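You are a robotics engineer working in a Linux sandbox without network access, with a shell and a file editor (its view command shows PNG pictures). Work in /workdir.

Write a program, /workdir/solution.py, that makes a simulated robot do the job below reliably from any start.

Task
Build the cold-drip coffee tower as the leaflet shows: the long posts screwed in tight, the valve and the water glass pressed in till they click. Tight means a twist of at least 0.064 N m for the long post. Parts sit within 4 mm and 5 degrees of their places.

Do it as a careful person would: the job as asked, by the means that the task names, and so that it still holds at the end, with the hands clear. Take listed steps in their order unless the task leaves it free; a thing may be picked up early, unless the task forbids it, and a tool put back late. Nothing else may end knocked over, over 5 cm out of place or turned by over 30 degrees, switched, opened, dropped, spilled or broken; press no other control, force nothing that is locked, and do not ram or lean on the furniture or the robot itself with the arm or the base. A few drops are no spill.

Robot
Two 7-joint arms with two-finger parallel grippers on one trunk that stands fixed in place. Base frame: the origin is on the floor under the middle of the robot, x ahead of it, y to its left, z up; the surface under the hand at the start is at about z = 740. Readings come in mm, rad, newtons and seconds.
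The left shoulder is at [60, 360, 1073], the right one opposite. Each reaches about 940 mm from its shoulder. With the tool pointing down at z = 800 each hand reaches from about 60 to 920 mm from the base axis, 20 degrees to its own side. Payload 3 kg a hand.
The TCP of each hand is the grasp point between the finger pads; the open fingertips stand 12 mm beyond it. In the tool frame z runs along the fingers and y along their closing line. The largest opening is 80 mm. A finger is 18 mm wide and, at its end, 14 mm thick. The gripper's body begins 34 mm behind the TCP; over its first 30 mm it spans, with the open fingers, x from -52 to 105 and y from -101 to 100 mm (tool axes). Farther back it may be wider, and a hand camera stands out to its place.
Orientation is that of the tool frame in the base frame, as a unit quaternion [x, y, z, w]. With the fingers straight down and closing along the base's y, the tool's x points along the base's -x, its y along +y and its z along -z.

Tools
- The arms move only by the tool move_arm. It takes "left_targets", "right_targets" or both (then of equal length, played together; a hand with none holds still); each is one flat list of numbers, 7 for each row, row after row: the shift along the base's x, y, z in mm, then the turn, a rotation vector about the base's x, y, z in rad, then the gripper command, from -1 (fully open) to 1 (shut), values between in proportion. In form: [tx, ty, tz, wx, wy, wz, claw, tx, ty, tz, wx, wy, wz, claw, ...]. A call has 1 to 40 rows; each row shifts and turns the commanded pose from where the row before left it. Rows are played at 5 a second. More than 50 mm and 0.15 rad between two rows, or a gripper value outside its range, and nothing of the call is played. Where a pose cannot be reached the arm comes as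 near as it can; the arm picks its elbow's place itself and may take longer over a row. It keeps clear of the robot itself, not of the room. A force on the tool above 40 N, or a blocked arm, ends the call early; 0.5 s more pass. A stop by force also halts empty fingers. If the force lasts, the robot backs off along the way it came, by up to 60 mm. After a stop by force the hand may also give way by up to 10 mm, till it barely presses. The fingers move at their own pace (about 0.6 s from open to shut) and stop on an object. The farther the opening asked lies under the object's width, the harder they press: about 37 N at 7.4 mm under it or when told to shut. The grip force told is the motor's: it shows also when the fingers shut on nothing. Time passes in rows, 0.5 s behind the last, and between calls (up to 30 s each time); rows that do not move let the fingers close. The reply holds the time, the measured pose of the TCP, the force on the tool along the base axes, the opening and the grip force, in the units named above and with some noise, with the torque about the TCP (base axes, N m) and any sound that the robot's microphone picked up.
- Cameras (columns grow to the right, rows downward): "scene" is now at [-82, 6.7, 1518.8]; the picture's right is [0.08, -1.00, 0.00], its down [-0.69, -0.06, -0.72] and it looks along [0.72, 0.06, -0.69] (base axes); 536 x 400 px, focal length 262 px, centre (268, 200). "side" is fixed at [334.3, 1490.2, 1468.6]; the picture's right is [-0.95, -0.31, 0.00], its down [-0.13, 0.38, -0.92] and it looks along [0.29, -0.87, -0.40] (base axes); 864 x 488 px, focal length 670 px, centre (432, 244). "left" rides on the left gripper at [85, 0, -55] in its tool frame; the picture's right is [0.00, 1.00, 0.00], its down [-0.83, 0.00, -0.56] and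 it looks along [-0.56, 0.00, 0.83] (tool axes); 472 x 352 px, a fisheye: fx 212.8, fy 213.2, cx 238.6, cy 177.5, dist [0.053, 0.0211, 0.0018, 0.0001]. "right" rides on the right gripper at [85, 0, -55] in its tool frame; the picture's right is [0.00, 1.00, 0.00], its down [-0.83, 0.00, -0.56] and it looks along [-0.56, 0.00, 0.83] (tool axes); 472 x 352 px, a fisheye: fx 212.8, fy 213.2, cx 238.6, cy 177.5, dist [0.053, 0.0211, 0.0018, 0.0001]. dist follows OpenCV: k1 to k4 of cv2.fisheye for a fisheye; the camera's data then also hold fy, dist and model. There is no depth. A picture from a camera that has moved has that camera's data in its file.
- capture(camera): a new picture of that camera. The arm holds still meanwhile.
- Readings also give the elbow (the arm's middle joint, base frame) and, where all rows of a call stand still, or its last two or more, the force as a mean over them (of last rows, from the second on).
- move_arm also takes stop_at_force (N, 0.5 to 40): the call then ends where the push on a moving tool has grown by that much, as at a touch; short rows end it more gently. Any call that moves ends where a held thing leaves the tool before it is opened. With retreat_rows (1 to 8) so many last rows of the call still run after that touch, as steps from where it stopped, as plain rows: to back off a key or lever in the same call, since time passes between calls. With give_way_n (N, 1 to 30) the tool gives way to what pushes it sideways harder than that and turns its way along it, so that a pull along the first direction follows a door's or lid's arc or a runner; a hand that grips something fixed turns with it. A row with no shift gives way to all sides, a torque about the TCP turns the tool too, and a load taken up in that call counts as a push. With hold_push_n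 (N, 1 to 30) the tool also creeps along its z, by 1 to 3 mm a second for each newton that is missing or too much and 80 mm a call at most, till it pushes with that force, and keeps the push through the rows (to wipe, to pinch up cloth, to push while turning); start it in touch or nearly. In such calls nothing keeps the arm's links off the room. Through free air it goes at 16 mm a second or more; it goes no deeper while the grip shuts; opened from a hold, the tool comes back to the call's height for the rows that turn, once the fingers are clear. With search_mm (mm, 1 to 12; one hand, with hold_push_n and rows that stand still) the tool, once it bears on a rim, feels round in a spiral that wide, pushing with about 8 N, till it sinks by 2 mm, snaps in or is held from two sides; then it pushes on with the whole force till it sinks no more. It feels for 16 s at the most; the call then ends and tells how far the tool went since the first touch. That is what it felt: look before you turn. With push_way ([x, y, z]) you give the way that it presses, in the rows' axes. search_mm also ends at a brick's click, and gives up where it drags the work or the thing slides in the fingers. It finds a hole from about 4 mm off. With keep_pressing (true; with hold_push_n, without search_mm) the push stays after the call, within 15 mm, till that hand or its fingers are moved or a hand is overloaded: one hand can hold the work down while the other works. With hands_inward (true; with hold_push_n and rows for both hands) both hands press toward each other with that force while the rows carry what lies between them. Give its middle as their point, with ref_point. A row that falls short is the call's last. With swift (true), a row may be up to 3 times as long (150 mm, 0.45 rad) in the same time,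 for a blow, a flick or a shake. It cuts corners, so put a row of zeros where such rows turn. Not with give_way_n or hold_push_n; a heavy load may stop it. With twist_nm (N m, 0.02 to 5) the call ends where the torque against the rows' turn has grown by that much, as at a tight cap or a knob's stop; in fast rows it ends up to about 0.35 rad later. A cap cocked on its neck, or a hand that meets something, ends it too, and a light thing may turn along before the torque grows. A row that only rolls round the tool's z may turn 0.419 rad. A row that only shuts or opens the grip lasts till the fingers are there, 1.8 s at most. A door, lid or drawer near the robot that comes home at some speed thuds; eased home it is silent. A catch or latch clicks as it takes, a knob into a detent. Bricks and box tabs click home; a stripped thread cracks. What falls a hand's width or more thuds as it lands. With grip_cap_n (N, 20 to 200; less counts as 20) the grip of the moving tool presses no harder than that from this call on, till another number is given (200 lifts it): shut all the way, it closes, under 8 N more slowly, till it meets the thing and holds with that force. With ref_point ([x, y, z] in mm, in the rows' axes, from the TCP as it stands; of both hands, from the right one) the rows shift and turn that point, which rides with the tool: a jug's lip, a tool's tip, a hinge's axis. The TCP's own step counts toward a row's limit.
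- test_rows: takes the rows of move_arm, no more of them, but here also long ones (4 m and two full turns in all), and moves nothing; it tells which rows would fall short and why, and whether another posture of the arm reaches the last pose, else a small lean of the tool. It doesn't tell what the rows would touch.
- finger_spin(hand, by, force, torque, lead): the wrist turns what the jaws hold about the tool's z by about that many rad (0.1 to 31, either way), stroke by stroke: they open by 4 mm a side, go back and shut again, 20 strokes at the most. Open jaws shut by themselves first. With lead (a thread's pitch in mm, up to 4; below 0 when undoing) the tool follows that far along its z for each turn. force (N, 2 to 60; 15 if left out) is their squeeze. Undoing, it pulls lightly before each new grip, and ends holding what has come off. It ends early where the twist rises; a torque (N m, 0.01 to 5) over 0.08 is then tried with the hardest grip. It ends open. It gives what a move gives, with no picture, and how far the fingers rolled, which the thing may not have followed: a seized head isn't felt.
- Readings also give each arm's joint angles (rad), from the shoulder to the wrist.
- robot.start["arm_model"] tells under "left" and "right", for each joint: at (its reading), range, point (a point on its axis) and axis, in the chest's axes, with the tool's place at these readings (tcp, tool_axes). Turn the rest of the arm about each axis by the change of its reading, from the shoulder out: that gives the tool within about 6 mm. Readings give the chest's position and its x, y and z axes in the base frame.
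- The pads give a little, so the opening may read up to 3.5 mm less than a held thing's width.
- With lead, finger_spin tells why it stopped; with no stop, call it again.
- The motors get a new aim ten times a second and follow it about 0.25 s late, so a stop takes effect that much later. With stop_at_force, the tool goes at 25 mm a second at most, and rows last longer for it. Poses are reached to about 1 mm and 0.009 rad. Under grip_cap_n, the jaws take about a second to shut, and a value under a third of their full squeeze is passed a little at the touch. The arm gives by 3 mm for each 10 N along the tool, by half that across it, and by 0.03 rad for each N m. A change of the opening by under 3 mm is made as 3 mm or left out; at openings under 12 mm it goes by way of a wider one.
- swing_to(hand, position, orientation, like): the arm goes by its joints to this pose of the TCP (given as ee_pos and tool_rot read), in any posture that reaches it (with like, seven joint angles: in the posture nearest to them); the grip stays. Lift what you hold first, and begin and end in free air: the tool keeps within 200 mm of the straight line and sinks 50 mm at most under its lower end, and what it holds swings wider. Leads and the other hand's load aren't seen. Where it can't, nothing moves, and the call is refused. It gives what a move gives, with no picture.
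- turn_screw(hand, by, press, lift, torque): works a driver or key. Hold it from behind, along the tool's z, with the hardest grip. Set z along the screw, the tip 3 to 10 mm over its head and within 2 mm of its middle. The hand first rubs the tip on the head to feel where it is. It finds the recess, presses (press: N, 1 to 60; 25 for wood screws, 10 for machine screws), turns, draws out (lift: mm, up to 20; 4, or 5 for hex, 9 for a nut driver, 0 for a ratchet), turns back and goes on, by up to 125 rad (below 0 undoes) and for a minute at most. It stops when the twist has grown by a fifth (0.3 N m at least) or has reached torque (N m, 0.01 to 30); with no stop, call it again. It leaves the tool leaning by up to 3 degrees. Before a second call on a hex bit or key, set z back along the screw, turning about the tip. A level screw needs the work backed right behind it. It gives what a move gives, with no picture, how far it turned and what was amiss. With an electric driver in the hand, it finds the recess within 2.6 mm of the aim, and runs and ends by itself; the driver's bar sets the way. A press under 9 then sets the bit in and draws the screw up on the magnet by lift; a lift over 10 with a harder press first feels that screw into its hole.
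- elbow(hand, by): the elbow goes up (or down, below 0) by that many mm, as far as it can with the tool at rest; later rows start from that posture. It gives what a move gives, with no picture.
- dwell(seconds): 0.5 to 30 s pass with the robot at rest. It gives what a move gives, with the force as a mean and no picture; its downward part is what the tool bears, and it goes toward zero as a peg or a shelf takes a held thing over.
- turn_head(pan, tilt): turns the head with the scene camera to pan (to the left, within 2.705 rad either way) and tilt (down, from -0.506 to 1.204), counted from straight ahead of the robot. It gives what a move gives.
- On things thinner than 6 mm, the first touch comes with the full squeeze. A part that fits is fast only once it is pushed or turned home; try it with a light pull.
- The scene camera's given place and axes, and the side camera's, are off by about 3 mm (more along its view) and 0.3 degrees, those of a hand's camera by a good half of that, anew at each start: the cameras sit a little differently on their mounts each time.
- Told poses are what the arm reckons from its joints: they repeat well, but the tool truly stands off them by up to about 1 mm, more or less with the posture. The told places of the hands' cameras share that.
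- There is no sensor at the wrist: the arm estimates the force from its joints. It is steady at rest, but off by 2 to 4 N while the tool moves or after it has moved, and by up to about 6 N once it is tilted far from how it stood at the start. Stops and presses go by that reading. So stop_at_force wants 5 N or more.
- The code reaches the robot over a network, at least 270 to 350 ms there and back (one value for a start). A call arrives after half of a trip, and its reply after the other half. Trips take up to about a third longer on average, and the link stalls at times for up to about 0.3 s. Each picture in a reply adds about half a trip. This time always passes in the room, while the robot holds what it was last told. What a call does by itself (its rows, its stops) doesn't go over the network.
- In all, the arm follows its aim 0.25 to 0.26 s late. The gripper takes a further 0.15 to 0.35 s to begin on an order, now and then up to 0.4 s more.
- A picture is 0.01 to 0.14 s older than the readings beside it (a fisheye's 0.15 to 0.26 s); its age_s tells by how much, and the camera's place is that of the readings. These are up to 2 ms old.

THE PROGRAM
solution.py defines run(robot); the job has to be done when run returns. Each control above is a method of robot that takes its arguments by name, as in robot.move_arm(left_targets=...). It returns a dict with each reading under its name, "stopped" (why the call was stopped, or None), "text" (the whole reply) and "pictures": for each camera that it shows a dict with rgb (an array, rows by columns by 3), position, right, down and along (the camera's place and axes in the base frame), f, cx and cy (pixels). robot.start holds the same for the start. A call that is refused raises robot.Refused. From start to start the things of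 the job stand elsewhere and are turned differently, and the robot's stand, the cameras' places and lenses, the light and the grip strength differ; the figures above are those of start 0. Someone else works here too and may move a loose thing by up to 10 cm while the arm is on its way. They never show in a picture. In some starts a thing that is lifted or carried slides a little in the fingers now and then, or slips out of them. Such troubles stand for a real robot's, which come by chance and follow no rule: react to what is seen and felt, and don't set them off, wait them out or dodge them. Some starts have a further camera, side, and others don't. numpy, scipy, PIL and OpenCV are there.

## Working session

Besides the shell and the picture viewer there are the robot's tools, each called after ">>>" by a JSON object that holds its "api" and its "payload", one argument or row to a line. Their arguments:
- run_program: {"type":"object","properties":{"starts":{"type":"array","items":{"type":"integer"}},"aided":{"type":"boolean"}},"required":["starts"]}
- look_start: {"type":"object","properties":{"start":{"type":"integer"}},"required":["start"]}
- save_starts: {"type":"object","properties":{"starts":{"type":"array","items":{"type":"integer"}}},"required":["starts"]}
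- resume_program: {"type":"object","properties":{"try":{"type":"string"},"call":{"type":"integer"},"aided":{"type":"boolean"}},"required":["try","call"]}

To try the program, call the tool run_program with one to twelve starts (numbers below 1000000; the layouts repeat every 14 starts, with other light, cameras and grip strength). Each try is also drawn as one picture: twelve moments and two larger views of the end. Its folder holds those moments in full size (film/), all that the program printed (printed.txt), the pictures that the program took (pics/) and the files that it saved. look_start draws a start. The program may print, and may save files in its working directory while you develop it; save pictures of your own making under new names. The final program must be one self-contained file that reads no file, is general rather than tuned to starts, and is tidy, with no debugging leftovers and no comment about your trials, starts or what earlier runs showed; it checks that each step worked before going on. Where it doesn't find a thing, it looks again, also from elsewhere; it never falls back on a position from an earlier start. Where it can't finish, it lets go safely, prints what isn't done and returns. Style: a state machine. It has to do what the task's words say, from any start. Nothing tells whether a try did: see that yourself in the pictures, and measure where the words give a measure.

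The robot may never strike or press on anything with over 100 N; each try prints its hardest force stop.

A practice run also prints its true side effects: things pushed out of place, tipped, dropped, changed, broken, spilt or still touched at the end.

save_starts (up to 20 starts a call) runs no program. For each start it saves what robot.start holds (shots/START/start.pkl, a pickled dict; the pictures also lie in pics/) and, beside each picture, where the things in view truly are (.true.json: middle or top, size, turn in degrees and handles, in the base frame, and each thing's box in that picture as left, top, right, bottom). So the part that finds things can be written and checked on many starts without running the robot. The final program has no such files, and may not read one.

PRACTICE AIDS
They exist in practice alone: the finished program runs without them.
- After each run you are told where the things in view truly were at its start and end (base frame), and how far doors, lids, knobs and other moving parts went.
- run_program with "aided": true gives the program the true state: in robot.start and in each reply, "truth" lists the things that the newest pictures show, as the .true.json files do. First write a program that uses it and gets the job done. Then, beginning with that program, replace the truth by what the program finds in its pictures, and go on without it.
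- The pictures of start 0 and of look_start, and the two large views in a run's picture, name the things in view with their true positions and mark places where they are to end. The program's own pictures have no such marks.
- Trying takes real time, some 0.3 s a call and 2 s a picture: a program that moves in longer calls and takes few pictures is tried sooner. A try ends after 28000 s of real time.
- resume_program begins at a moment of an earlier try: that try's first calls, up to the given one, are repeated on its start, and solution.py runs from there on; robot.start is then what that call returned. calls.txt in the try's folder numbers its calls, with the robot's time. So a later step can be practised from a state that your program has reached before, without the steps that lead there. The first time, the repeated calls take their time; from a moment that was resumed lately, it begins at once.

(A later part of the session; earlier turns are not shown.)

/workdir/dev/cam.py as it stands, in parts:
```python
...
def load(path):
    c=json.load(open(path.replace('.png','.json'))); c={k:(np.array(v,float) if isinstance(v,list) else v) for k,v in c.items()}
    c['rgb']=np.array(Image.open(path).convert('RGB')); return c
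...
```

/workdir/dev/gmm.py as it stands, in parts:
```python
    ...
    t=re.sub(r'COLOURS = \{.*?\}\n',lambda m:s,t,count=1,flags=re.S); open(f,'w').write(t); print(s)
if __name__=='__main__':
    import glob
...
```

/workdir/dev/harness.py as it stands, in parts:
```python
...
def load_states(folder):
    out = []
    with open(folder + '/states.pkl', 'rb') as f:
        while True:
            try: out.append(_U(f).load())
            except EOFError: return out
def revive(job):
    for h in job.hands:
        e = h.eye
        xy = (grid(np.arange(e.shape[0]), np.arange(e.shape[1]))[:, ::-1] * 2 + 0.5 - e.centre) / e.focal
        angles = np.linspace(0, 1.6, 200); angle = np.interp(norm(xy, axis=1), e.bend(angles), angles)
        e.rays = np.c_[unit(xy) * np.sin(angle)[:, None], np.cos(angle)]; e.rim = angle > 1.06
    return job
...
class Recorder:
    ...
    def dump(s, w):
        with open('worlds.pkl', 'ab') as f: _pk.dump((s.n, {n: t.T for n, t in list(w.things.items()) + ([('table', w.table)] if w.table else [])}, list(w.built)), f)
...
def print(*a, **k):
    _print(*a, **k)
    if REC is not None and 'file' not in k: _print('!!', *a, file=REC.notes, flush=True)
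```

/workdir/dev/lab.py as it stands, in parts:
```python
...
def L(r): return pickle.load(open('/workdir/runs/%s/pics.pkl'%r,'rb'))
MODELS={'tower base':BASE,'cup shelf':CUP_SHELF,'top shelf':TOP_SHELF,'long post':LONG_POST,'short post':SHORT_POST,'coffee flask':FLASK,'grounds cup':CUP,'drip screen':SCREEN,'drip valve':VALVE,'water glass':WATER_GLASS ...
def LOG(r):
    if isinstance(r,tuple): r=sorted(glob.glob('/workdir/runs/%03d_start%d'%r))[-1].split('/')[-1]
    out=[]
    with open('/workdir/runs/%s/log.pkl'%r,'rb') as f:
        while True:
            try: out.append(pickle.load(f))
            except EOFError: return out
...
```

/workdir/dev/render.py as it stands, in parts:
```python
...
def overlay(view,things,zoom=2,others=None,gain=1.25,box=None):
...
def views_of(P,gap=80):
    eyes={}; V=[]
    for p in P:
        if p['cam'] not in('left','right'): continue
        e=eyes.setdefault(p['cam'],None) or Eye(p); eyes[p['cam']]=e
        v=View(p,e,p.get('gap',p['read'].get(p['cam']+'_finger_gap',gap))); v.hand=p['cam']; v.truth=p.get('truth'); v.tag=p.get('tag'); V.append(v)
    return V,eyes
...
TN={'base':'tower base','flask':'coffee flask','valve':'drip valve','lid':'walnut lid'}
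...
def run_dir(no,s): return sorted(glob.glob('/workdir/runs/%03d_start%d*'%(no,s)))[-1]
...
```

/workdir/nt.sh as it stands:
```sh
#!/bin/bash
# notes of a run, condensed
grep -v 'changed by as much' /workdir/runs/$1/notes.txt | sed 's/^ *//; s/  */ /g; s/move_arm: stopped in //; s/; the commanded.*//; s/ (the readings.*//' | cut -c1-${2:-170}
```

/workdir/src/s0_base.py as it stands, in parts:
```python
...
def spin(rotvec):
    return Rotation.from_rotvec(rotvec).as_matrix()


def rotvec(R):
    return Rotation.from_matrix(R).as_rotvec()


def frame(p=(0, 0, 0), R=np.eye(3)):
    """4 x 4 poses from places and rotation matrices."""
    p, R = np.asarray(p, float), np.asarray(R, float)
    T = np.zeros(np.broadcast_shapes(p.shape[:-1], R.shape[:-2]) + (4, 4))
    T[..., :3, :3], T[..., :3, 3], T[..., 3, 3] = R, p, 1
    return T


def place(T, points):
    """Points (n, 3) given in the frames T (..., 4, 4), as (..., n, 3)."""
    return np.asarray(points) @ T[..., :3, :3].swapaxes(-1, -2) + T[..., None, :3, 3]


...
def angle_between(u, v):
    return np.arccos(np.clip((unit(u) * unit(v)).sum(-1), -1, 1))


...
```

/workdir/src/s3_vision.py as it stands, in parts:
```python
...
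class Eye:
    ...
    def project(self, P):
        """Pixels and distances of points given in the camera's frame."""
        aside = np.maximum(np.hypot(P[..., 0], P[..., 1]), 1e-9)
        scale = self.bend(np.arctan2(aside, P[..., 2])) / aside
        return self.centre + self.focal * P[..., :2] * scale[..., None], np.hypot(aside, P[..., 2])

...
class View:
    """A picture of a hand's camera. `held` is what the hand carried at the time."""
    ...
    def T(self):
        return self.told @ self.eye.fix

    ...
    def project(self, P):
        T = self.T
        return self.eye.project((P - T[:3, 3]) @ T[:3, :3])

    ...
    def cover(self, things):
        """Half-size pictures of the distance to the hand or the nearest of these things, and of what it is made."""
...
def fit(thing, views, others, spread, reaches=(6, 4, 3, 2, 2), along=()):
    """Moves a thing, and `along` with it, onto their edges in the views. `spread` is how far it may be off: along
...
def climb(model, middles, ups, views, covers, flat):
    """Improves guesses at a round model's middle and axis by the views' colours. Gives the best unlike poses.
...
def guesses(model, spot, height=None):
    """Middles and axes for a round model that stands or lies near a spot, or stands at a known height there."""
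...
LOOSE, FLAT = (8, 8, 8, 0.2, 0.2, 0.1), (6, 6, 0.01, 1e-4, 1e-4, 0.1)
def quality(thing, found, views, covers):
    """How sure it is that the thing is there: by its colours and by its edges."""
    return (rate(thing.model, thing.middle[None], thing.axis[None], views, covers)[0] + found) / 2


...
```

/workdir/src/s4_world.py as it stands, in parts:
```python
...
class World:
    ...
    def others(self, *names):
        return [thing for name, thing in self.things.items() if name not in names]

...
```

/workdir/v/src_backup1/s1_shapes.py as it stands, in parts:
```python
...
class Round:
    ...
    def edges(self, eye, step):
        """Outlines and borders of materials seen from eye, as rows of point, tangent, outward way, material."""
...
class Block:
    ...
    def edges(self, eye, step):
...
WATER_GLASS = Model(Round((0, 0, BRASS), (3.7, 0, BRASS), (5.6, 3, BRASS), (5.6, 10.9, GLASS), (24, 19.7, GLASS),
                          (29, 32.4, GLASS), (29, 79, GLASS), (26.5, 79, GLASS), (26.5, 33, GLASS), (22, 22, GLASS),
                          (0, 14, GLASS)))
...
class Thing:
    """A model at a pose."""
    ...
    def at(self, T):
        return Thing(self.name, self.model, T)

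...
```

```bash
cd /workdir/dev; python3 - <<'E'
from render import *
def pose(r,h): return frame(r[h+'_ee_pos'],Rotation.from_quat(r[h+'_tool_rot']).as_matrix())
A=[]; Zs=[]
for s in (1,5,8,9):
    log=LOG((16,s)); prev=None; chain={'left':[],'right':[]}
    for c,(n,k,r) in enumerate(log):
        if 'left_ee_pos' not in r: continue
        if n=='move_arm' and prev:
            h='left' if 'left_targets' in k else 'right'
            rows=np.array(k[h+'_targets']).reshape(-1,7)
            a,b=pose(prev,h),pose(r,h); R=np.eye(3)
            for w in rows[:,3:6]: R=spin(w)@R
            e=np.r_[b[:3,3]-a[:3,3]-rows[:,:3].sum(0),100*rotvec(b[:3,:3]@(R@a[:3,:3]).T)]
            if r['stopped'] or np.abs(e).max()>3 or 'twist_nm' in k: 
                A.append(np.array(chain[h])); chain[h]=[]
            elif np.abs(rows[:,:6]).sum()==0: Zs.append(e)
            else: chain[h].append(np.r_[e,rows[:,:3].sum(0),s,c])
        prev=r
A=[a for a in A if len(a)>5]; E=np.concatenate(A)
print(len(A),len(E),'std',E[:,:6].std(0),'zero rows',np.std(Zs,0))
for lag in (1,2,3):
    x=np.concatenate([a[:-lag,:6] for a in A]); y=np.concatenate([a[lag:,:6] for a in A]); print(lag,(x*y).mean(0)/(x*x).mean(0))
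for m in (1,2,4,8,16): print(m,np.concatenate([np.cumsum(np.r_[np.zeros((1,6)),a[:,:6]],0)[m:]-np.cumsum(np.r_[np.zeros((1,6)),a[:,:6]],0)[:-m] for a in A if len(a)>m]).std(0))
small=E[norm(E[:,6:9],axis=1)<3]; print('small',len(small),small[:,:6].std(0),np.abs(small[:,:6]).max(0))
a=max(A,key=len); print(np.c_[np.cumsum(a[:,:6],0),a[:,6:9].round(),a[:,10]][:32])
E
```

```text
42 767 std [0.42 0.37 0.49 0.31 0.31 0.34] zero rows [0.21 0.22 0.23 0.14 0.14 0.18]
1 [-0.4  -0.42 -0.38 -0.21 -0.29 -0.29]
2 [-0.04 -0.    0.02 -0.15 -0.14 -0.13]
3 [-0.04 -0.05 -0.02  0.09  0.04 -0.01]
1 [0.42 0.37 0.49 0.31 0.31 0.34]
2 [0.46 0.41 0.55 0.39 0.38 0.4 ]
4 [0.51 0.45 0.62 0.47 0.43 0.44]
8 [0.58 0.51 0.71 0.62 0.57 0.46]
16 [0.63 0.63 0.81 0.75 0.71 0.58]
small 280 [0.4  0.38 0.47 0.32 0.34 0.36] [1.88 1.34 2.7  0.95 0.79 1.37]
[[  -0.19   -0.29   -0.3     0.      0.      0.      0.      0.     60.    599.  ]
 [   0.03   -0.03    0.41    0.32    0.04   -0.19 -289.    533.     81.    601.  ]
 [  -0.67    0.19    0.16    0.53    0.24   -0.6   311.   -302.   -133.    654.  ]
 [  -1.34    0.6    -0.12    0.13   -0.06   -0.1     0.     -1.    -35.    656.  ]
 [  -0.78    0.59    0.54    0.03   -0.13   -0.52    1.     -1.    -20.    658.  ]
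 [  -0.98    0.41    0.95    0.03   -0.13   -0.94   -1.      0.     -0.    659.  ]
 [  -1.17    0.22    0.26   -0.16   -0.21   -0.46    0.      0.    -15.    660.  ]
 [  -1.36    0.04   -0.34   -0.34   -0.28    0.02    0.      0.      1.    661.  ]
 [  -1.06    0.14    0.56   -0.53   -0.36    0.2     0.      0.     22.    665.  ]
 [  -0.16    0.58    0.03   -0.94   -0.04   -0.24 -114.   -265.    143.    667.  ]
 [  -0.63    0.87   -0.01   -1.34   -0.38   -0.24    1.      1.    -14.    669.  ]
 [  -0.59    0.41    0.27   -0.87   -0.68   -0.24    0.     -0.     -6.    671.  ]
 [  -0.12    0.27    0.23   -0.39   -0.09   -0.16   -0.      0.     -1.    672.  ]
 [  -0.64    0.04   -0.4    -0.92    0.53   -0.07   -0.      0.     -1.    673.  ]
 [  -0.57    0.4    -0.24   -1.49    0.15    0.01    1.      0.     -1.    674.  ]
 [  -0.59    0.56   -0.78   -1.06   -0.26    0.1    -0.     -0.    -15.    675.  ]
 [  -0.93    1.16   -1.18   -1.06   -0.26    0.1     0.     -0.     60.    678.  ]
 [  -0.68    0.34   -0.46   -1.01   -0.11   -0.1   150.    270.   -125.    680.  ]
 [  -0.8    -0.31   -0.88   -1.43   -0.49   -0.44    9.     -2.    -34.    682.  ]
 [  -0.49    0.1    -0.87   -0.77    0.16   -0.75    6.     -1.    -20.    684.  ]
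 [  -0.83    0.28   -0.67   -0.79    0.04   -0.5     4.     -1.    -14.    685.  ]
 [  -0.83   -0.12   -0.67   -0.79    0.04   -0.5     0.      0.     22.    689.  ]
 [  -1.1    -0.57   -1.45   -1.01    0.36    0.07  -83.   -327.    144.    691.  ]
 [  -0.73   -0.35   -0.63   -1.58    0.22    0.22    2.      1.    -13.    693.  ]
 [  -0.95   -0.58   -0.96   -1.22    0.41    0.2     0.     -0.     -6.    695.  ]
 [  -0.73   -0.44   -0.02   -0.89    0.47    0.26   -0.     -0.     -1.    696.  ]
 [  -0.51   -0.5    -0.88   -1.04    0.33   -0.23   -0.     -0.     -2.    697.  ]
 [  -0.29   -0.56   -0.34   -1.16    0.28   -0.02   -0.      0.     -1.    698.  ]
 [  -0.57   -0.82   -1.2    -1.72    0.1     0.08   -0.      0.    -16.    699.  ]
 [  -0.11   -1.01   -1.03   -1.72    0.1     0.08    1.     15.     58.    702.  ]
 [   0.03   -0.86   -1.3    -2.15   -0.29    0.13  115.    312.   -119.    704.  ]
 [   0.25   -0.68   -0.63   -1.92    0.06   -0.18   10.     -0.    -33.    706.  ]]
```

```bash
cd /workdir/dev; python3 - <<'E'
from render import *
def pose(r,h): return frame(r[h+'_ee_pos'],Rotation.from_quat(r[h+'_tool_rot']).as_matrix())
out={}
for no,s in [(16,1),(16,5),(16,8),(16,9),(15,1),(15,5),(15,8),(15,9)]:
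    log=LOG((no,s)); prev=None; last={'left':None,'right':None}
    for c,(n,k,r) in enumerate(log):
        if 'left_ee_pos' not in r: continue
        if n=='move_arm' and prev:
            h='left' if 'left_targets' in k else 'right'
            rows=np.array(k[h+'_targets']).reshape(-1,7)
            a,b=pose(prev,h),pose(r,h); R=np.eye(3)
            for w in rows[:,3:6]: R=spin(w)@R
            e=np.r_[b[:3,3]-a[:3,3]-rows[:,:3].sum(0),100*rotvec(b[:3,:3]@(R@a[:3,:3]).T)]
            d=rows[:,:3].sum(0); ang=norm(rotvec(R))
            kind='stop' if r['stopped'] or np.abs(e).max()>3 else 'zero' if np.abs(rows[:,:6]).sum()==0 else 'down' if d[2]<-4 and norm(d[:2])<0.15*-d[2] and ang<0.03 else 'tiny' if norm(d)<2.5 and ang<0.03 else 'other'
            out.setdefault((last[h],kind),[]).append(e); last[h]=kind
        prev=r
for k,v in sorted(out.items(),key=str):
    v=np.array(v)
    if len(v)>8 and k[1]!='stop': print(k,len(v),v.std(0),np.median(np.abs(v),0))
E
```

```text
('down', 'down') 111 [0.34 0.37 0.44 0.3  0.3  0.29] [0.23 0.25 0.28 0.18 0.2  0.17]
('down', 'other') 24 [0.69 0.67 0.74 0.31 0.4  0.19] [0.45 0.46 0.36 0.23 0.2  0.  ]
('down', 'tiny') 98 [0.37 0.35 0.43 0.3  0.35 0.27] [0.28 0.28 0.3  0.21 0.26 0.14]
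('down', 'zero') 53 [0.22 0.3  0.5  0.28 0.28 0.22] [0.1 0.1 0.2 0.  0.  0. ]
('other', 'down') 123 [0.43 0.34 0.48 0.32 0.31 0.35] [0.33 0.26 0.34 0.19 0.24 0.2 ]
('other', 'other') 505 [0.43 0.42 0.45 0.32 0.33 0.37] [0.25 0.29 0.3  0.2  0.23 0.23]
('other', 'tiny') 245 [0.38 0.34 0.42 0.31 0.3  0.26] [0.26 0.24 0.25 0.18 0.18 0.18]
('other', 'zero') 121 [0.43 0.43 0.45 0.19 0.15 0.29] [0.1  0.2  0.1  0.   0.   0.17]
('stop', 'other') 80 [0.47 0.49 0.37 0.37 0.38 0.37] [0.38 0.24 0.26 0.19 0.22 0.21]
('stop', 'tiny') 9 [0.65 0.44 0.32 0.33 0.55 0.38] [0.62 0.56 0.2  0.44 0.36 0.27]
('stop', 'zero') 224 [0.18 0.17 0.21 0.11 0.15 0.21] [0.   0.1  0.   0.   0.   0.02]
('tiny', 'down') 55 [0.44 0.38 0.95 0.34 0.35 0.35] [0.28 0.29 0.34 0.21 0.24 0.24]
('tiny', 'other') 26 [0.36 0.36 0.32 0.3  0.27 0.4 ] [0.29 0.21 0.16 0.19 0.13 0.18]
('tiny', 'tiny') 366 [0.41 0.38 0.45 0.34 0.35 0.34] [0.32 0.27 0.3  0.2  0.24 0.18]
('tiny', 'zero') 163 [0.31 0.31 0.27 0.22 0.25 0.23] [0.1 0.1 0.1 0.  0.  0. ]
('zero', 'other') 366 [0.36 0.37 0.52 0.22 0.22 0.31] [0.2  0.2  0.2  0.09 0.09 0.16]
('zero', 'zero') 559 [0.05 0.05 0.07 0.04 0.05 0.05] [0. 0. 0. 0. 0. 0.]
(None, 'other') 16 [0.25 0.29 0.21 0.21 0.22 0.26] [0.16 0.21 0.1  0.12 0.18 0.22]
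```

```bash
cd /workdir/dev; cat > t10.py <<'E'
from render import *
def pose(r,h): return frame(r[h+'_ee_pos'],Rotation.from_quat(r[h+'_tool_rot']).as_matrix())
def TT(r):
    t=r.get('truth') or []; return t['things'] if isinstance(t,dict) else t
name=sys.argv[1]
for no,s in [(16,1),(16,5),(16,8),(16,9)]:
    log=LOG((no,s)); st=load_states(run_dir(no,s))
    n0,_,job=[x for x in st if x[1]=='lift' and x[2].name==name][0]; revive(job); h=job.hand
    caps=[c for c in range(n0,n0+12) if log[c][0]=='capture'][:3]
    for c in caps:
        v=View(log[c][2]['pictures'][h.side],h.eye,h.gap); t=h.load.at(v.tool@h.load.T)
        tr=[x for x in TT(log[c][2]) if x['name']==TN.get(name,name)][0]
        line_='%d %d truth %s tilt %d'%(s,c,((tr['centre']-t.middle)@v.tool[:3,:3]).round(1),tr['tilt'])
        for sp,re in (((0.7,0.5,0.7,0.005,0.012,0.01),(6,4,3,2,2)),((1,1,1.5,0.02,0.02,0.015),(8,6,4,3,2,2))):
            t2,f=fit(t,[v],[],sp,re); line_+=' | %.2f %s %s'%(f,((t2.middle-t.middle)@v.tool[:3,:3]).round(1),np.degrees(rotvec(t2.T[:3,:3]@t.T[:3,:3].T)@v.tool[:3,:3]).round(1))
        print(line_)
    if s in(1,9): cv2.imwrite('/workdir/v/s%d.png'%s,overlay(v,[t2],2)[...,::-1])
cv2.imwrite('/workdir/v/o.png',np.hstack([cv2.imread('/workdir/v/s%d.png'%s) for s in (1,9)]))
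E
python3 t10.py 'top shelf'; python3 t10.py 'cup shelf'
```

```text
1 529 truth [ 0.6  0.6 -1.8] tilt 0 | 0.64 [-0.7  0.5 -1. ] [0.2 0.2 0.3] | 0.65 [-0.7  0.5 -1.1] [0.3 0.4 0.2]
1 531 truth [ 0.4 -0.8 -0.6] tilt 1 | 0.60 [-0.7  0.5 -0.9] [0.1 0.1 0.2] | 0.64 [-0.8  0.4 -1.1] [0.1 0.4 0.3]
1 533 truth [ 0.5 -0.7 -0.9] tilt 0 | 0.61 [-0.6  0.2 -1. ] [0.  0.1 0.2] | 0.64 [-0.8  0.3 -1.1] [0.1 0.3 0.1]
5 449 truth [-0.5  0.  -0.1] tilt 0 | 0.59 [-0.2 -0.1  0. ] [-0.   0.1  0. ] | 0.60 [-0.2 -0.  -0.1] [-0.1  0.1  0. ]
5 451 truth [ 0.1 -0.3 -0.1] tilt 0 | 0.57 [ 0.1 -0.1 -0.5] [-0.4 -0.1  0.1] | 0.58 [ 0.2 -0.1 -0.4] [-0.4 -0.6  0.4]
5 453 truth [ 0.3 -0.6  0.3] tilt 1 | 0.59 [ 0.1 -0.  -0.3] [-0.3 -0.3  0.5] | 0.58 [ 0.2 -0.1 -0.4] [-0.4 -0.7  0.3]
8 587 truth [-0.1  0.7  0.6] tilt 0 | 0.63 [ 0.   0.3 -0.7] [-0.4  0.1 -0.4] | 0.63 [ 0.   0.4 -0.7] [-0.4  0.1 -0.4]
8 589 truth [-0.4 -0.5 -0.5] tilt 0 | 0.51 [ 0.2  0.2 -0.2] [ 0.1 -0.1  0. ] | 0.54 [ 0.2  0.2 -0.5] [-0.3 -0.4  0.4]
8 591 truth [-0.2 -0.5 -0. ] tilt 0 | 0.51 [ 0.2  0.2 -0.1] [ 0.1 -0.2 -0.1] | 0.54 [ 0.3  0.1 -0.6] [-0.4 -0.5  0.1]
9 669 truth [0.  1.2 0.6] tilt 0 | 0.52 [-0.1  0.9  0.1] [ 0.1  0.1 -0.5] | 0.54 [0. 1. 0.] [ 0.1  0.1 -0.4]
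9 671 truth [0.2 0.8 0.2] tilt 0 | 0.59 [0.1 0.8 0. ] [-0.  -0.1 -0.5] | 0.59 [0.1 0.9 0. ] [-0.  -0.1 -0.5]
9 673 truth [0.6 1.3 0.4] tilt 1 | 0.57 [0.2 0.8 0. ] [-0.  -0.1 -0.5] | 0.57 [0.2 0.8 0. ] [-0.  -0.1 -0.6]Traceback (most recent call last):
  File "/workdir/dev/t10.py", line 8, in <module>
    n0,_,job=[x for x in st if x[1]=='lift' and x[2].name==name][0]; revive(job); h=job.hand
             ~~~~~~~~~~~~~~~~~~~~~~~~~~~~~~~~~~~~~~~~~~~~~~~~~~~^^^
IndexError: list index out of range
```

View /workdir/v/o.png

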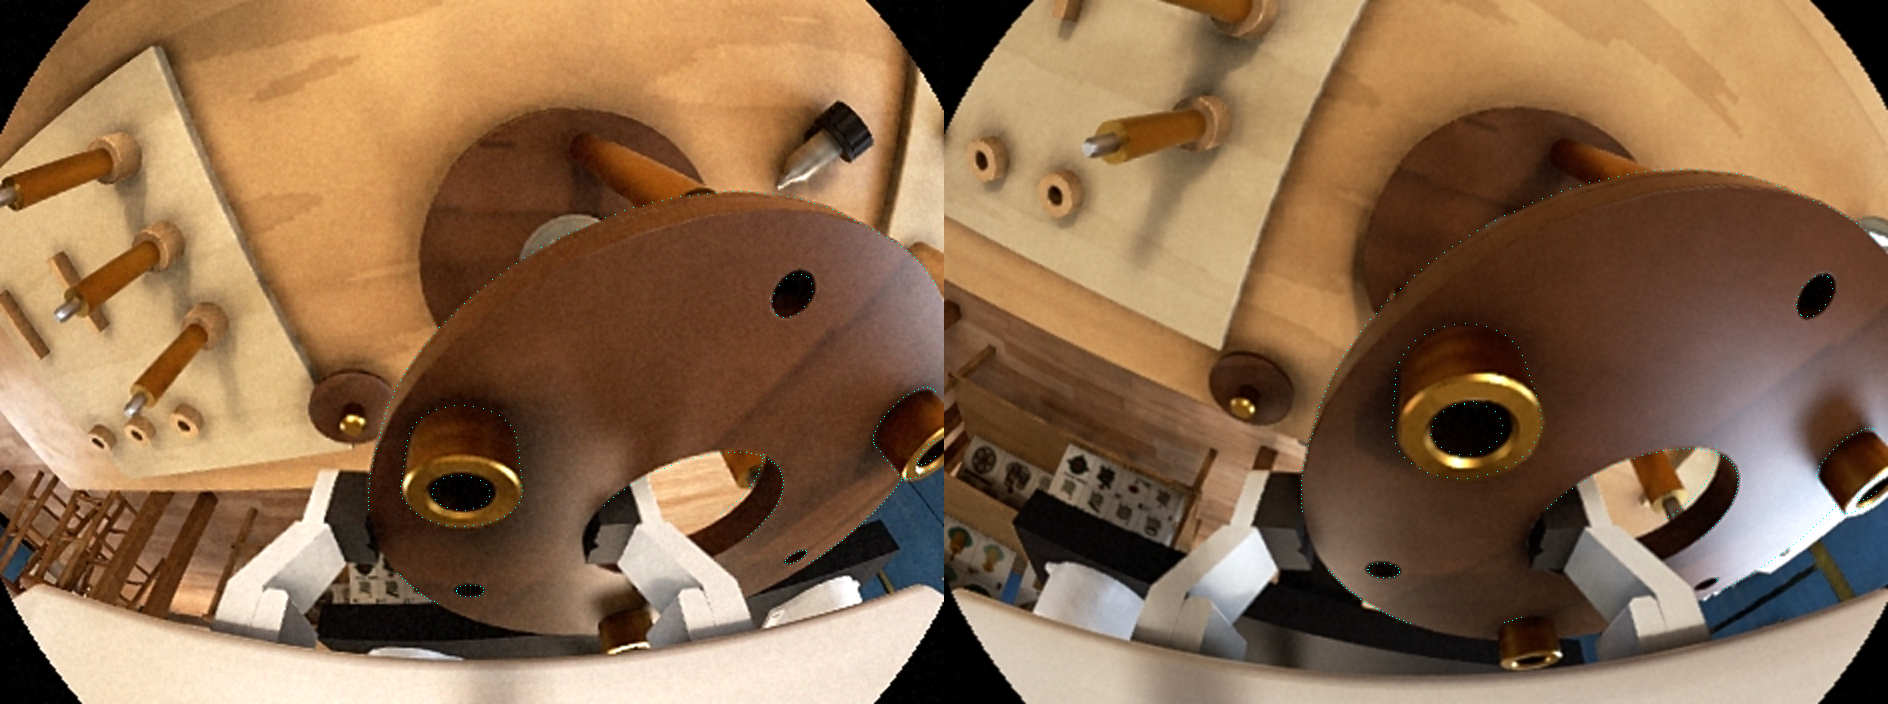

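```bash
cd /workdir; ./nt.sh 016_start8 130 | awk '$1>=783 && /==/{p=1} p' | sed -n '/== choose valve/,/== insert water/p' | grep -v '== recover\|== choose'; ./nt.sh 016_start9 130 | sed -n '/== choose valve/,/== insert water/p' | grep -v '== recover\|== choose'| head -22; cd dev; python3 - <<'E'
from render import *
def TT(r):
    t=r.get('truth') or []; return t['things'] if isinstance(t,dict) else t
for s in (1,5,8,9):
    log=LOG((16,s)); last=None; out=[]
    for c,(n,k,r) in enumerate(log):
        p=[x for x in TT(r) if x['name']=='water glass']
        if p and (last is None or norm(np.subtract(p[0]['centre'],last))>3) and p[0]['centre'][2]<800: last=p[0]['centre']; out.append('%d@%.0fs %s t%d'%(c,r.get('time',0),np.array(last,int),p[0]['tilt']))
    print(s,out[:25])
E
```

```text
plan water glass r c7.8 tilt34 phi120 h51 [773.42 -404.3 779. ]
784 1365s == grasp water glass
follow 0.34 [-0.82 -1.41 -0.16] 0.97
rival 0.59 [-4.64 -1.5 -2.52] 6.54
!! water glass: it lies otherwise than it did
plan water glass r c7.9 tilt22 phi-90 h2 [773.42 -404.3 779. ]
787 1388s == grasp water glass
follow 0.48 [0.48 -0.85 0.82] 0.67
rival 0.54 [1.51 -5.15 -1.42] 42.19
follow 0.50 [0.09 -0.09 0.13] 0.30
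rival 0.54 [1.24 -4.97 -1.28] 42.36
gap -0.30 [-0.57 -0.2 -0.59] [-1.17 -2.28 -1.33]
800 1423s == lift water glass
load 0.28 [0.28 -0.02 0.47] 0.19 gap 10.90
802 1425s == carry water glass
setting r c0.0 tilt0 phi-90 h3
803 1428s == lay water glass
held [0.21 0.39 0.11 0.1 0.15 0.17 0.18] [0.1, 4.4, 8.6, 13.0, 18.9, 17.1, 21.3]
load 0.39 [-0.16 0.03 0.13] 6.20 gap 10.90
plan water glass r c1.6 tilt45 phi-45 h61 seat
809 1437s == grasp water glass
follow -0.03 [0.01 0.43 0.18] 0.18
rival 0.53 [36.25 42.46 1.01] 109.57
!! water glass: it lies otherwise than it did
plan water glass r c1.6 tilt6 phi-60 h66 seat
811 1442s == grasp water glass
follow 0.36 [0.07 0.67 0.01] 0.39
rival 0.52 [3.11 2.89 -6.05] 34.31
!! water glass: it lies otherwise than it did
plan water glass r c0.4 tilt3 phi-30 h56 seat
813 1449s == grasp water glass
follow 0.47 [0. 0.24 0.26] 0.90
rival 0.55 [-0.32 -0.09 -0.04] 7.64
follow 0.59 [0.08 0.38 1.52] 1.99
gap -0.40 [0.11 -0.07 0.08] [-0.77 -1.77 -2.14]
822 1465s == lift water glass
load 0.65 [0.16 0.09 -0.26] 0.39 gap 57.60
824 1467s == carry water glass
setting r c0.3 tilt30 phi-30 h56
825 1472s == insert water glass
plan water glass r c8.0 tilt24 phi-75 h2 [642.44 -64.1 769. ]
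881 1456s == grasp water glass
follow 0.36 [1.26 -0.11 0.4 ] 0.33
rival 0.52 [0.42 11.02 -2.26] 30.40
!! water glass: it lies otherwise than it did
plan water glass r c1.4 tilt23 phi-45 h66 seat
884 1482s == grasp water glass
follow 0.35 [-0.43 -0.39 0.6 ] 0.45
rival 0.62 [2.08 -6.16 4.05] 42.80
!! water glass: it lies otherwise than it did
plan water glass r c5.1 tilt19 phi90 h61 seat
886 1486s == grasp water glass
follow 0.59 [0.21 -0.27 0.78] 0.16
follow 0.61 [-0.38 0.32 0.44] 0.20
gap -0.90 [0.61 0.27 0.4 ] [-0.99 1.25 0.89]
895 1505s == lift water glass
load 0.58 [-0.3 0.18 0.47] 0.48 gap 57.10
897 1506s == carry water glass
setting r c3.2 tilt90 phi90 h62
898 1515s == insert water glass
1 ['0@0s [ 923 -144  769] t90']
5 ['0@0s [ 897 -151  771] t43', '74@174s [ 656 -483  793] t90', '76@177s [ 656 -483  774] t90', '77@179s [ 656 -483  768] t90', '669@1190s [ 655 -483  778] t90']
8 ['0@0s [ 915 -232  779] t90', '58@122s [ 911 -235  779] t91', '799@1422s [ 910 -238  778] t90', '801@1425s [ 910 -238  794] t90', '805@1431s [ 774 -404  791] t77', '807@1434s [ 777 -401  790] t69', '809@1437s [ 813 -356  781] t43', '823@1467s [ 813 -356  794] t44']
9 ['0@0s [ 873 -113  779] t90', '54@124s [ 879 -111  779] t91', '896@1506s [ 880 -111  788] t90', '1029@1759s [ 814 -319  790] t89', '1030@1760s [ 814 -319  799] t89', '1034@1765s [ 814 -318  790] t90']
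```

```bash
cd /workdir/dev; cat > gv.py <<'E'
from render import *
def zoomed(v,t,size=330,things=()):
    uv,d=v.project(t.middle); r=max(18,int(t.model.radius/d*213*1.25)); u,w=uv.astype(int)
    im=np.pad(np.clip(v.rgb*1.3,0,255).astype(np.uint8),((400,400),(400,400),(0,0)))[w+400-r:w+400+r,u+400-r:u+400+r]
    im=cv2.resize(im,(size,size),interpolation=cv2.INTER_CUBIC)
    for x,col in zip(things,[(0,255,255),(255,0,255),(255,255,0)]):
        eye=(inv(x.T)@v.T)[:3,3]; P=place(x.T,x.model.edges(eye,3)[0]); p,_=v.project(P)
        for a,b in (p+.5-[u-r,w-r])*size/(2*r)-.5: cv2.circle(im,(int(round(a)),int(round(b))),1,col,-1)
    return im
def state_view(no,s,c):
    log=LOG((no,s)); st=load_states(run_dir(no,s))
    job=revive([x for x in st if x[0]<c][-1][2])
    while log[c][0]!='capture': c+=1
    side=log[c][1]['camera']; h=[h for h in job.hands if h.side==side][0]
    gap=[log[k][2][side+'_finger_gap'] for k in range(c) if side+'_finger_gap' in log[k][2]][-1]
    return job,View(log[c][2]['pictures'][side],h.eye,gap)
if __name__=='__main__':
    ims=[]
    for a in sys.argv[2:]:
        job,v=state_view(*map(int,a.split(':'))); t=job.world[sys.argv[1]]
        ims.append(np.vstack([zoomed(v,t),zoomed(v,t,things=[t])]))
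    cv2.imwrite('/workdir/v/o.png',np.hstack(ims)[...,::-1])
E
python3 gv.py 'water glass' 16:8:788 16:8:812 16:9:882 16:9:887 16:5:657
```

```text
Traceback (most recent call last):
  File "/workdir/dev/gv.py", line 21, in <module>
    ims.append(np.vstack([zoomed(v,t),zoomed(v,t,things=[t])]))
                          ~~~~~~^^^^^
  File "/workdir/dev/gv.py", line 5, in zoomed
    im=cv2.resize(im,(size,size),interpolation=cv2.INTER_CUBIC)
cv2.error: OpenCV(4.12.0) /io/opencv/modules/imgproc/src/resize.cpp:4208: error: (-215:Assertion failed) !ssize.empty() in function 'resize'
```

View /workdir/v/o.png

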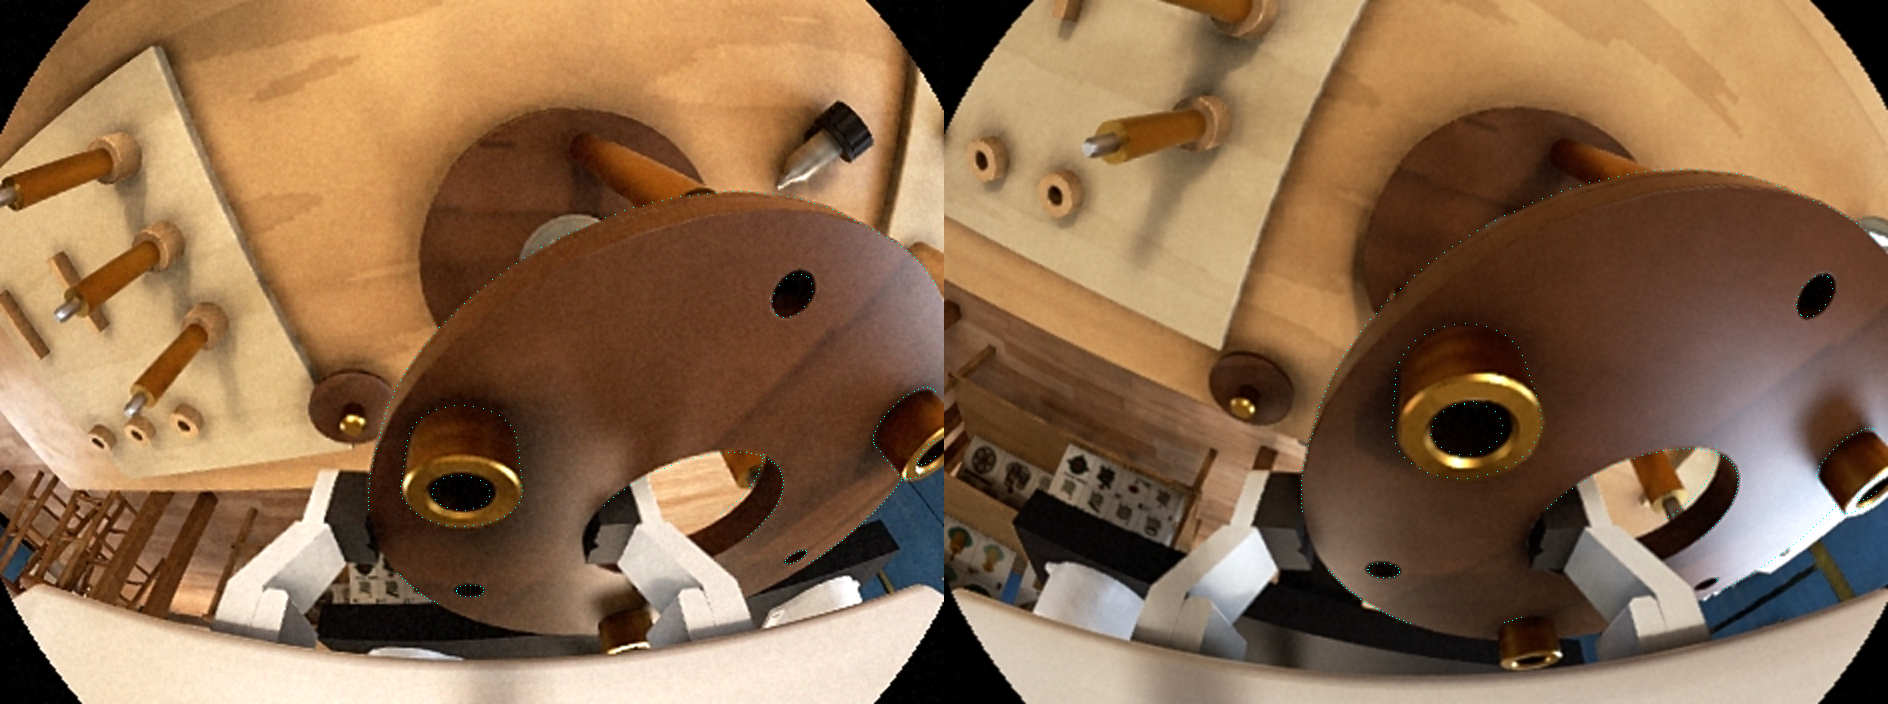

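```bash
cd /workdir/dev; python3 gv.py 'water glass' 16:8:788 16:8:812 16:9:882 16:9:887 && echo ok
```

```text
ok
```

View /workdir/v/o.png

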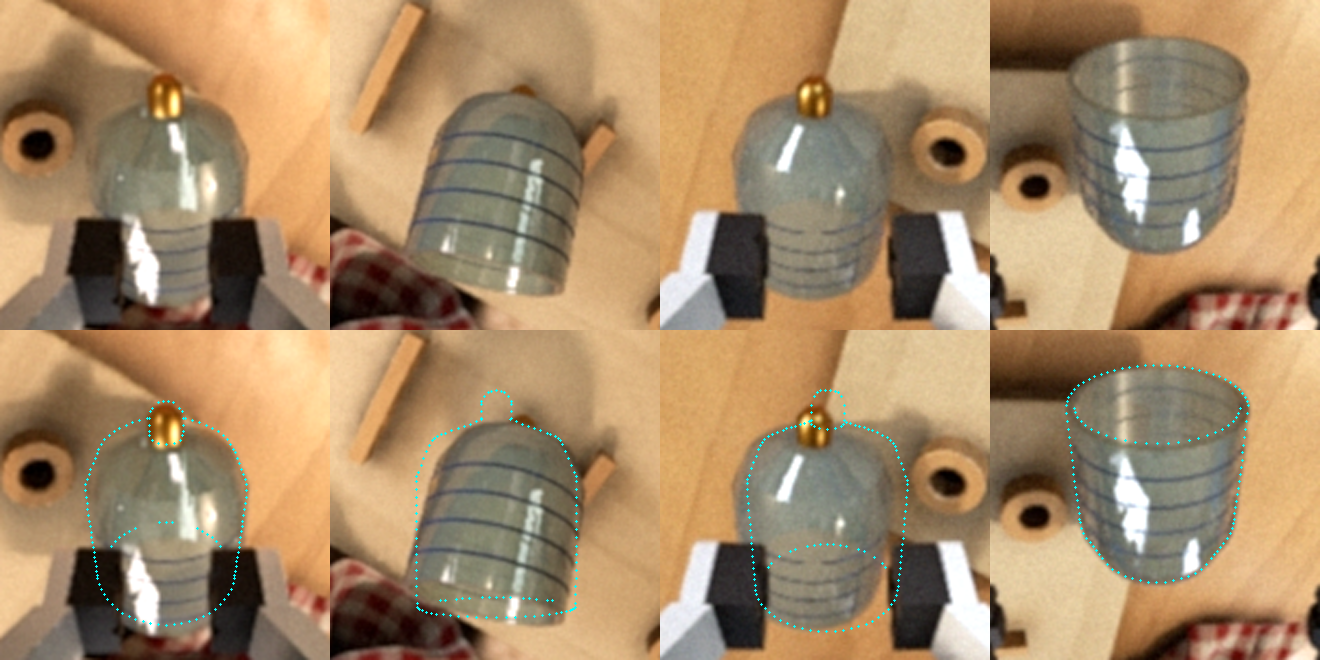

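```bash
cd /workdir/dev; cp -r ../src ../v/src_016; cat > t11.py <<'E'
"""glass in close views: quality of the true pose against the best false one"""
from gv import *
def TT(r):
    t=r.get('truth') or []; return t['things'] if isinstance(t,dict) else t
import os
if not os.path.exists('/workdir/v/glass_cases.pkl'):
    cases=[]
    for no,s,cs,ref in ((16,8,(786,789,791),800),(16,8,(811,813,815,817),822),(16,9,(883,886,888,890),895),(16,5,(63,65),72),(16,5,(659,661),668)):
        st=load_states(run_dir(no,s)); log=LOG((no,s))
        job=[x for x in st if x[0]>=ref-3 and x[1]=='lift'][0][2]; T=job.world['water glass'].T
        cases+=[(no,s,c,T) for c in cs]
    pickle.dump(cases,open('/workdir/v/glass_cases.pkl','wb'))
ims=[]
for no,s,c,T in pickle.load(open('/workdir/v/glass_cases.pkl','rb')):
    job,v=state_view(no,s,c); w=job.world; others=w.others('water glass'); t=Thing('water glass',WATER_GLASS,T)
    cov=[v.cover(others)]
    t1,f=fit(t,[v],others,LOOSE); q=quality(t1,f,[v],cov)
    poses=climb(t.model,*guesses(t.model,t.middle),[v],cov,False); R=[]
    for P in poses:
        x,g=fit(t.at(P),[v],others,LOOSE); R.append((round(float(quality(x,g,[v],cov)),2),round(float(norm(x.middle-t1.middle))),round(float(np.degrees(angle_between(x.axis,t1.axis))))))
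    print(s,c,'true %.2f (edges %.2f) moved %.1f %.0f'%(q,f,norm(t1.middle-t.middle),np.degrees(angle_between(t1.axis,t.axis))),R)
    ims.append(zoomed(v,t1,300,[t1]))
cv2.imwrite('/workdir/v/o.png',np.vstack([np.hstack(ims[i:i+5]) for i in (0,5,10)])[...,::-1])
E
python3 t11.py
```

```text
8 786 true 0.61 (edges 0.68) moved 1.1 5 [(0.39, 4, 70), (0.45, 16, 101), (0.44, 10, 44)]
8 789 true 0.57 (edges 0.61) moved 2.5 4 [(0.39, 27, 132), (0.54, 6, 39), (0.38, 14, 130)]
8 791 true 0.48 (edges 0.59) moved 1.8 3 [(0.38, 21, 48), (0.4, 32, 172), (0.43, 17, 58)]
8 811 true 0.65 (edges 0.71) moved 1.0 2 [(0.52, 19, 100), (0.4, 18, 67), (0.57, 8, 11)]
8 813 true 0.58 (edges 0.67) moved 1.2 2 [(0.5, 2, 43), (0.31, 17, 75), (0.54, 6, 11)]
8 815 true 0.61 (edges 0.70) moved 1.1 2 [(0.42, 13, 76), (0.6, 1, 2)]
8 817 true 0.59 (edges 0.69) moved 1.1 1 [(0.45, 7, 20), (0.51, 8, 50), (0.41, 9, 20)]
9 883 true 0.63 (edges 0.67) moved 1.3 1 [(0.48, 10, 133), (0.5, 2, 43), (0.62, 1, 0)]
9 886 true 0.62 (edges 0.66) moved 0.9 1 [(0.4, 8, 107), (0.44, 25, 142), (0.47, 4, 78)]
9 888 true 0.59 (edges 0.68) moved 0.6 0 [(0.4, 34, 63), (0.48, 5, 35), (0.42, 8, 38)]
9 890 true 0.61 (edges 0.68) moved 0.2 0 [(0.39, 26, 54), (0.27, 8, 29), (0.38, 8, 28)]
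5 63 true 0.54 (edges 0.72) moved 0.7 1 [(0.31, 9, 66), (0.22, 14, 139), (0.41, 18, 97)]
5 65 true 0.57 (edges 0.72) moved 0.6 2 [(0.42, 23, 106), (0.36, 19, 83), (0.44, 26, 112)]
5 659 true 0.64 (edges 0.68) moved 0.5 1 [(0.42, 19, 77)]
5 661 true 0.61 (edges 0.68) moved 0.1 0 [(0.39, 17, 80), (0.39, 3, 56)]
```

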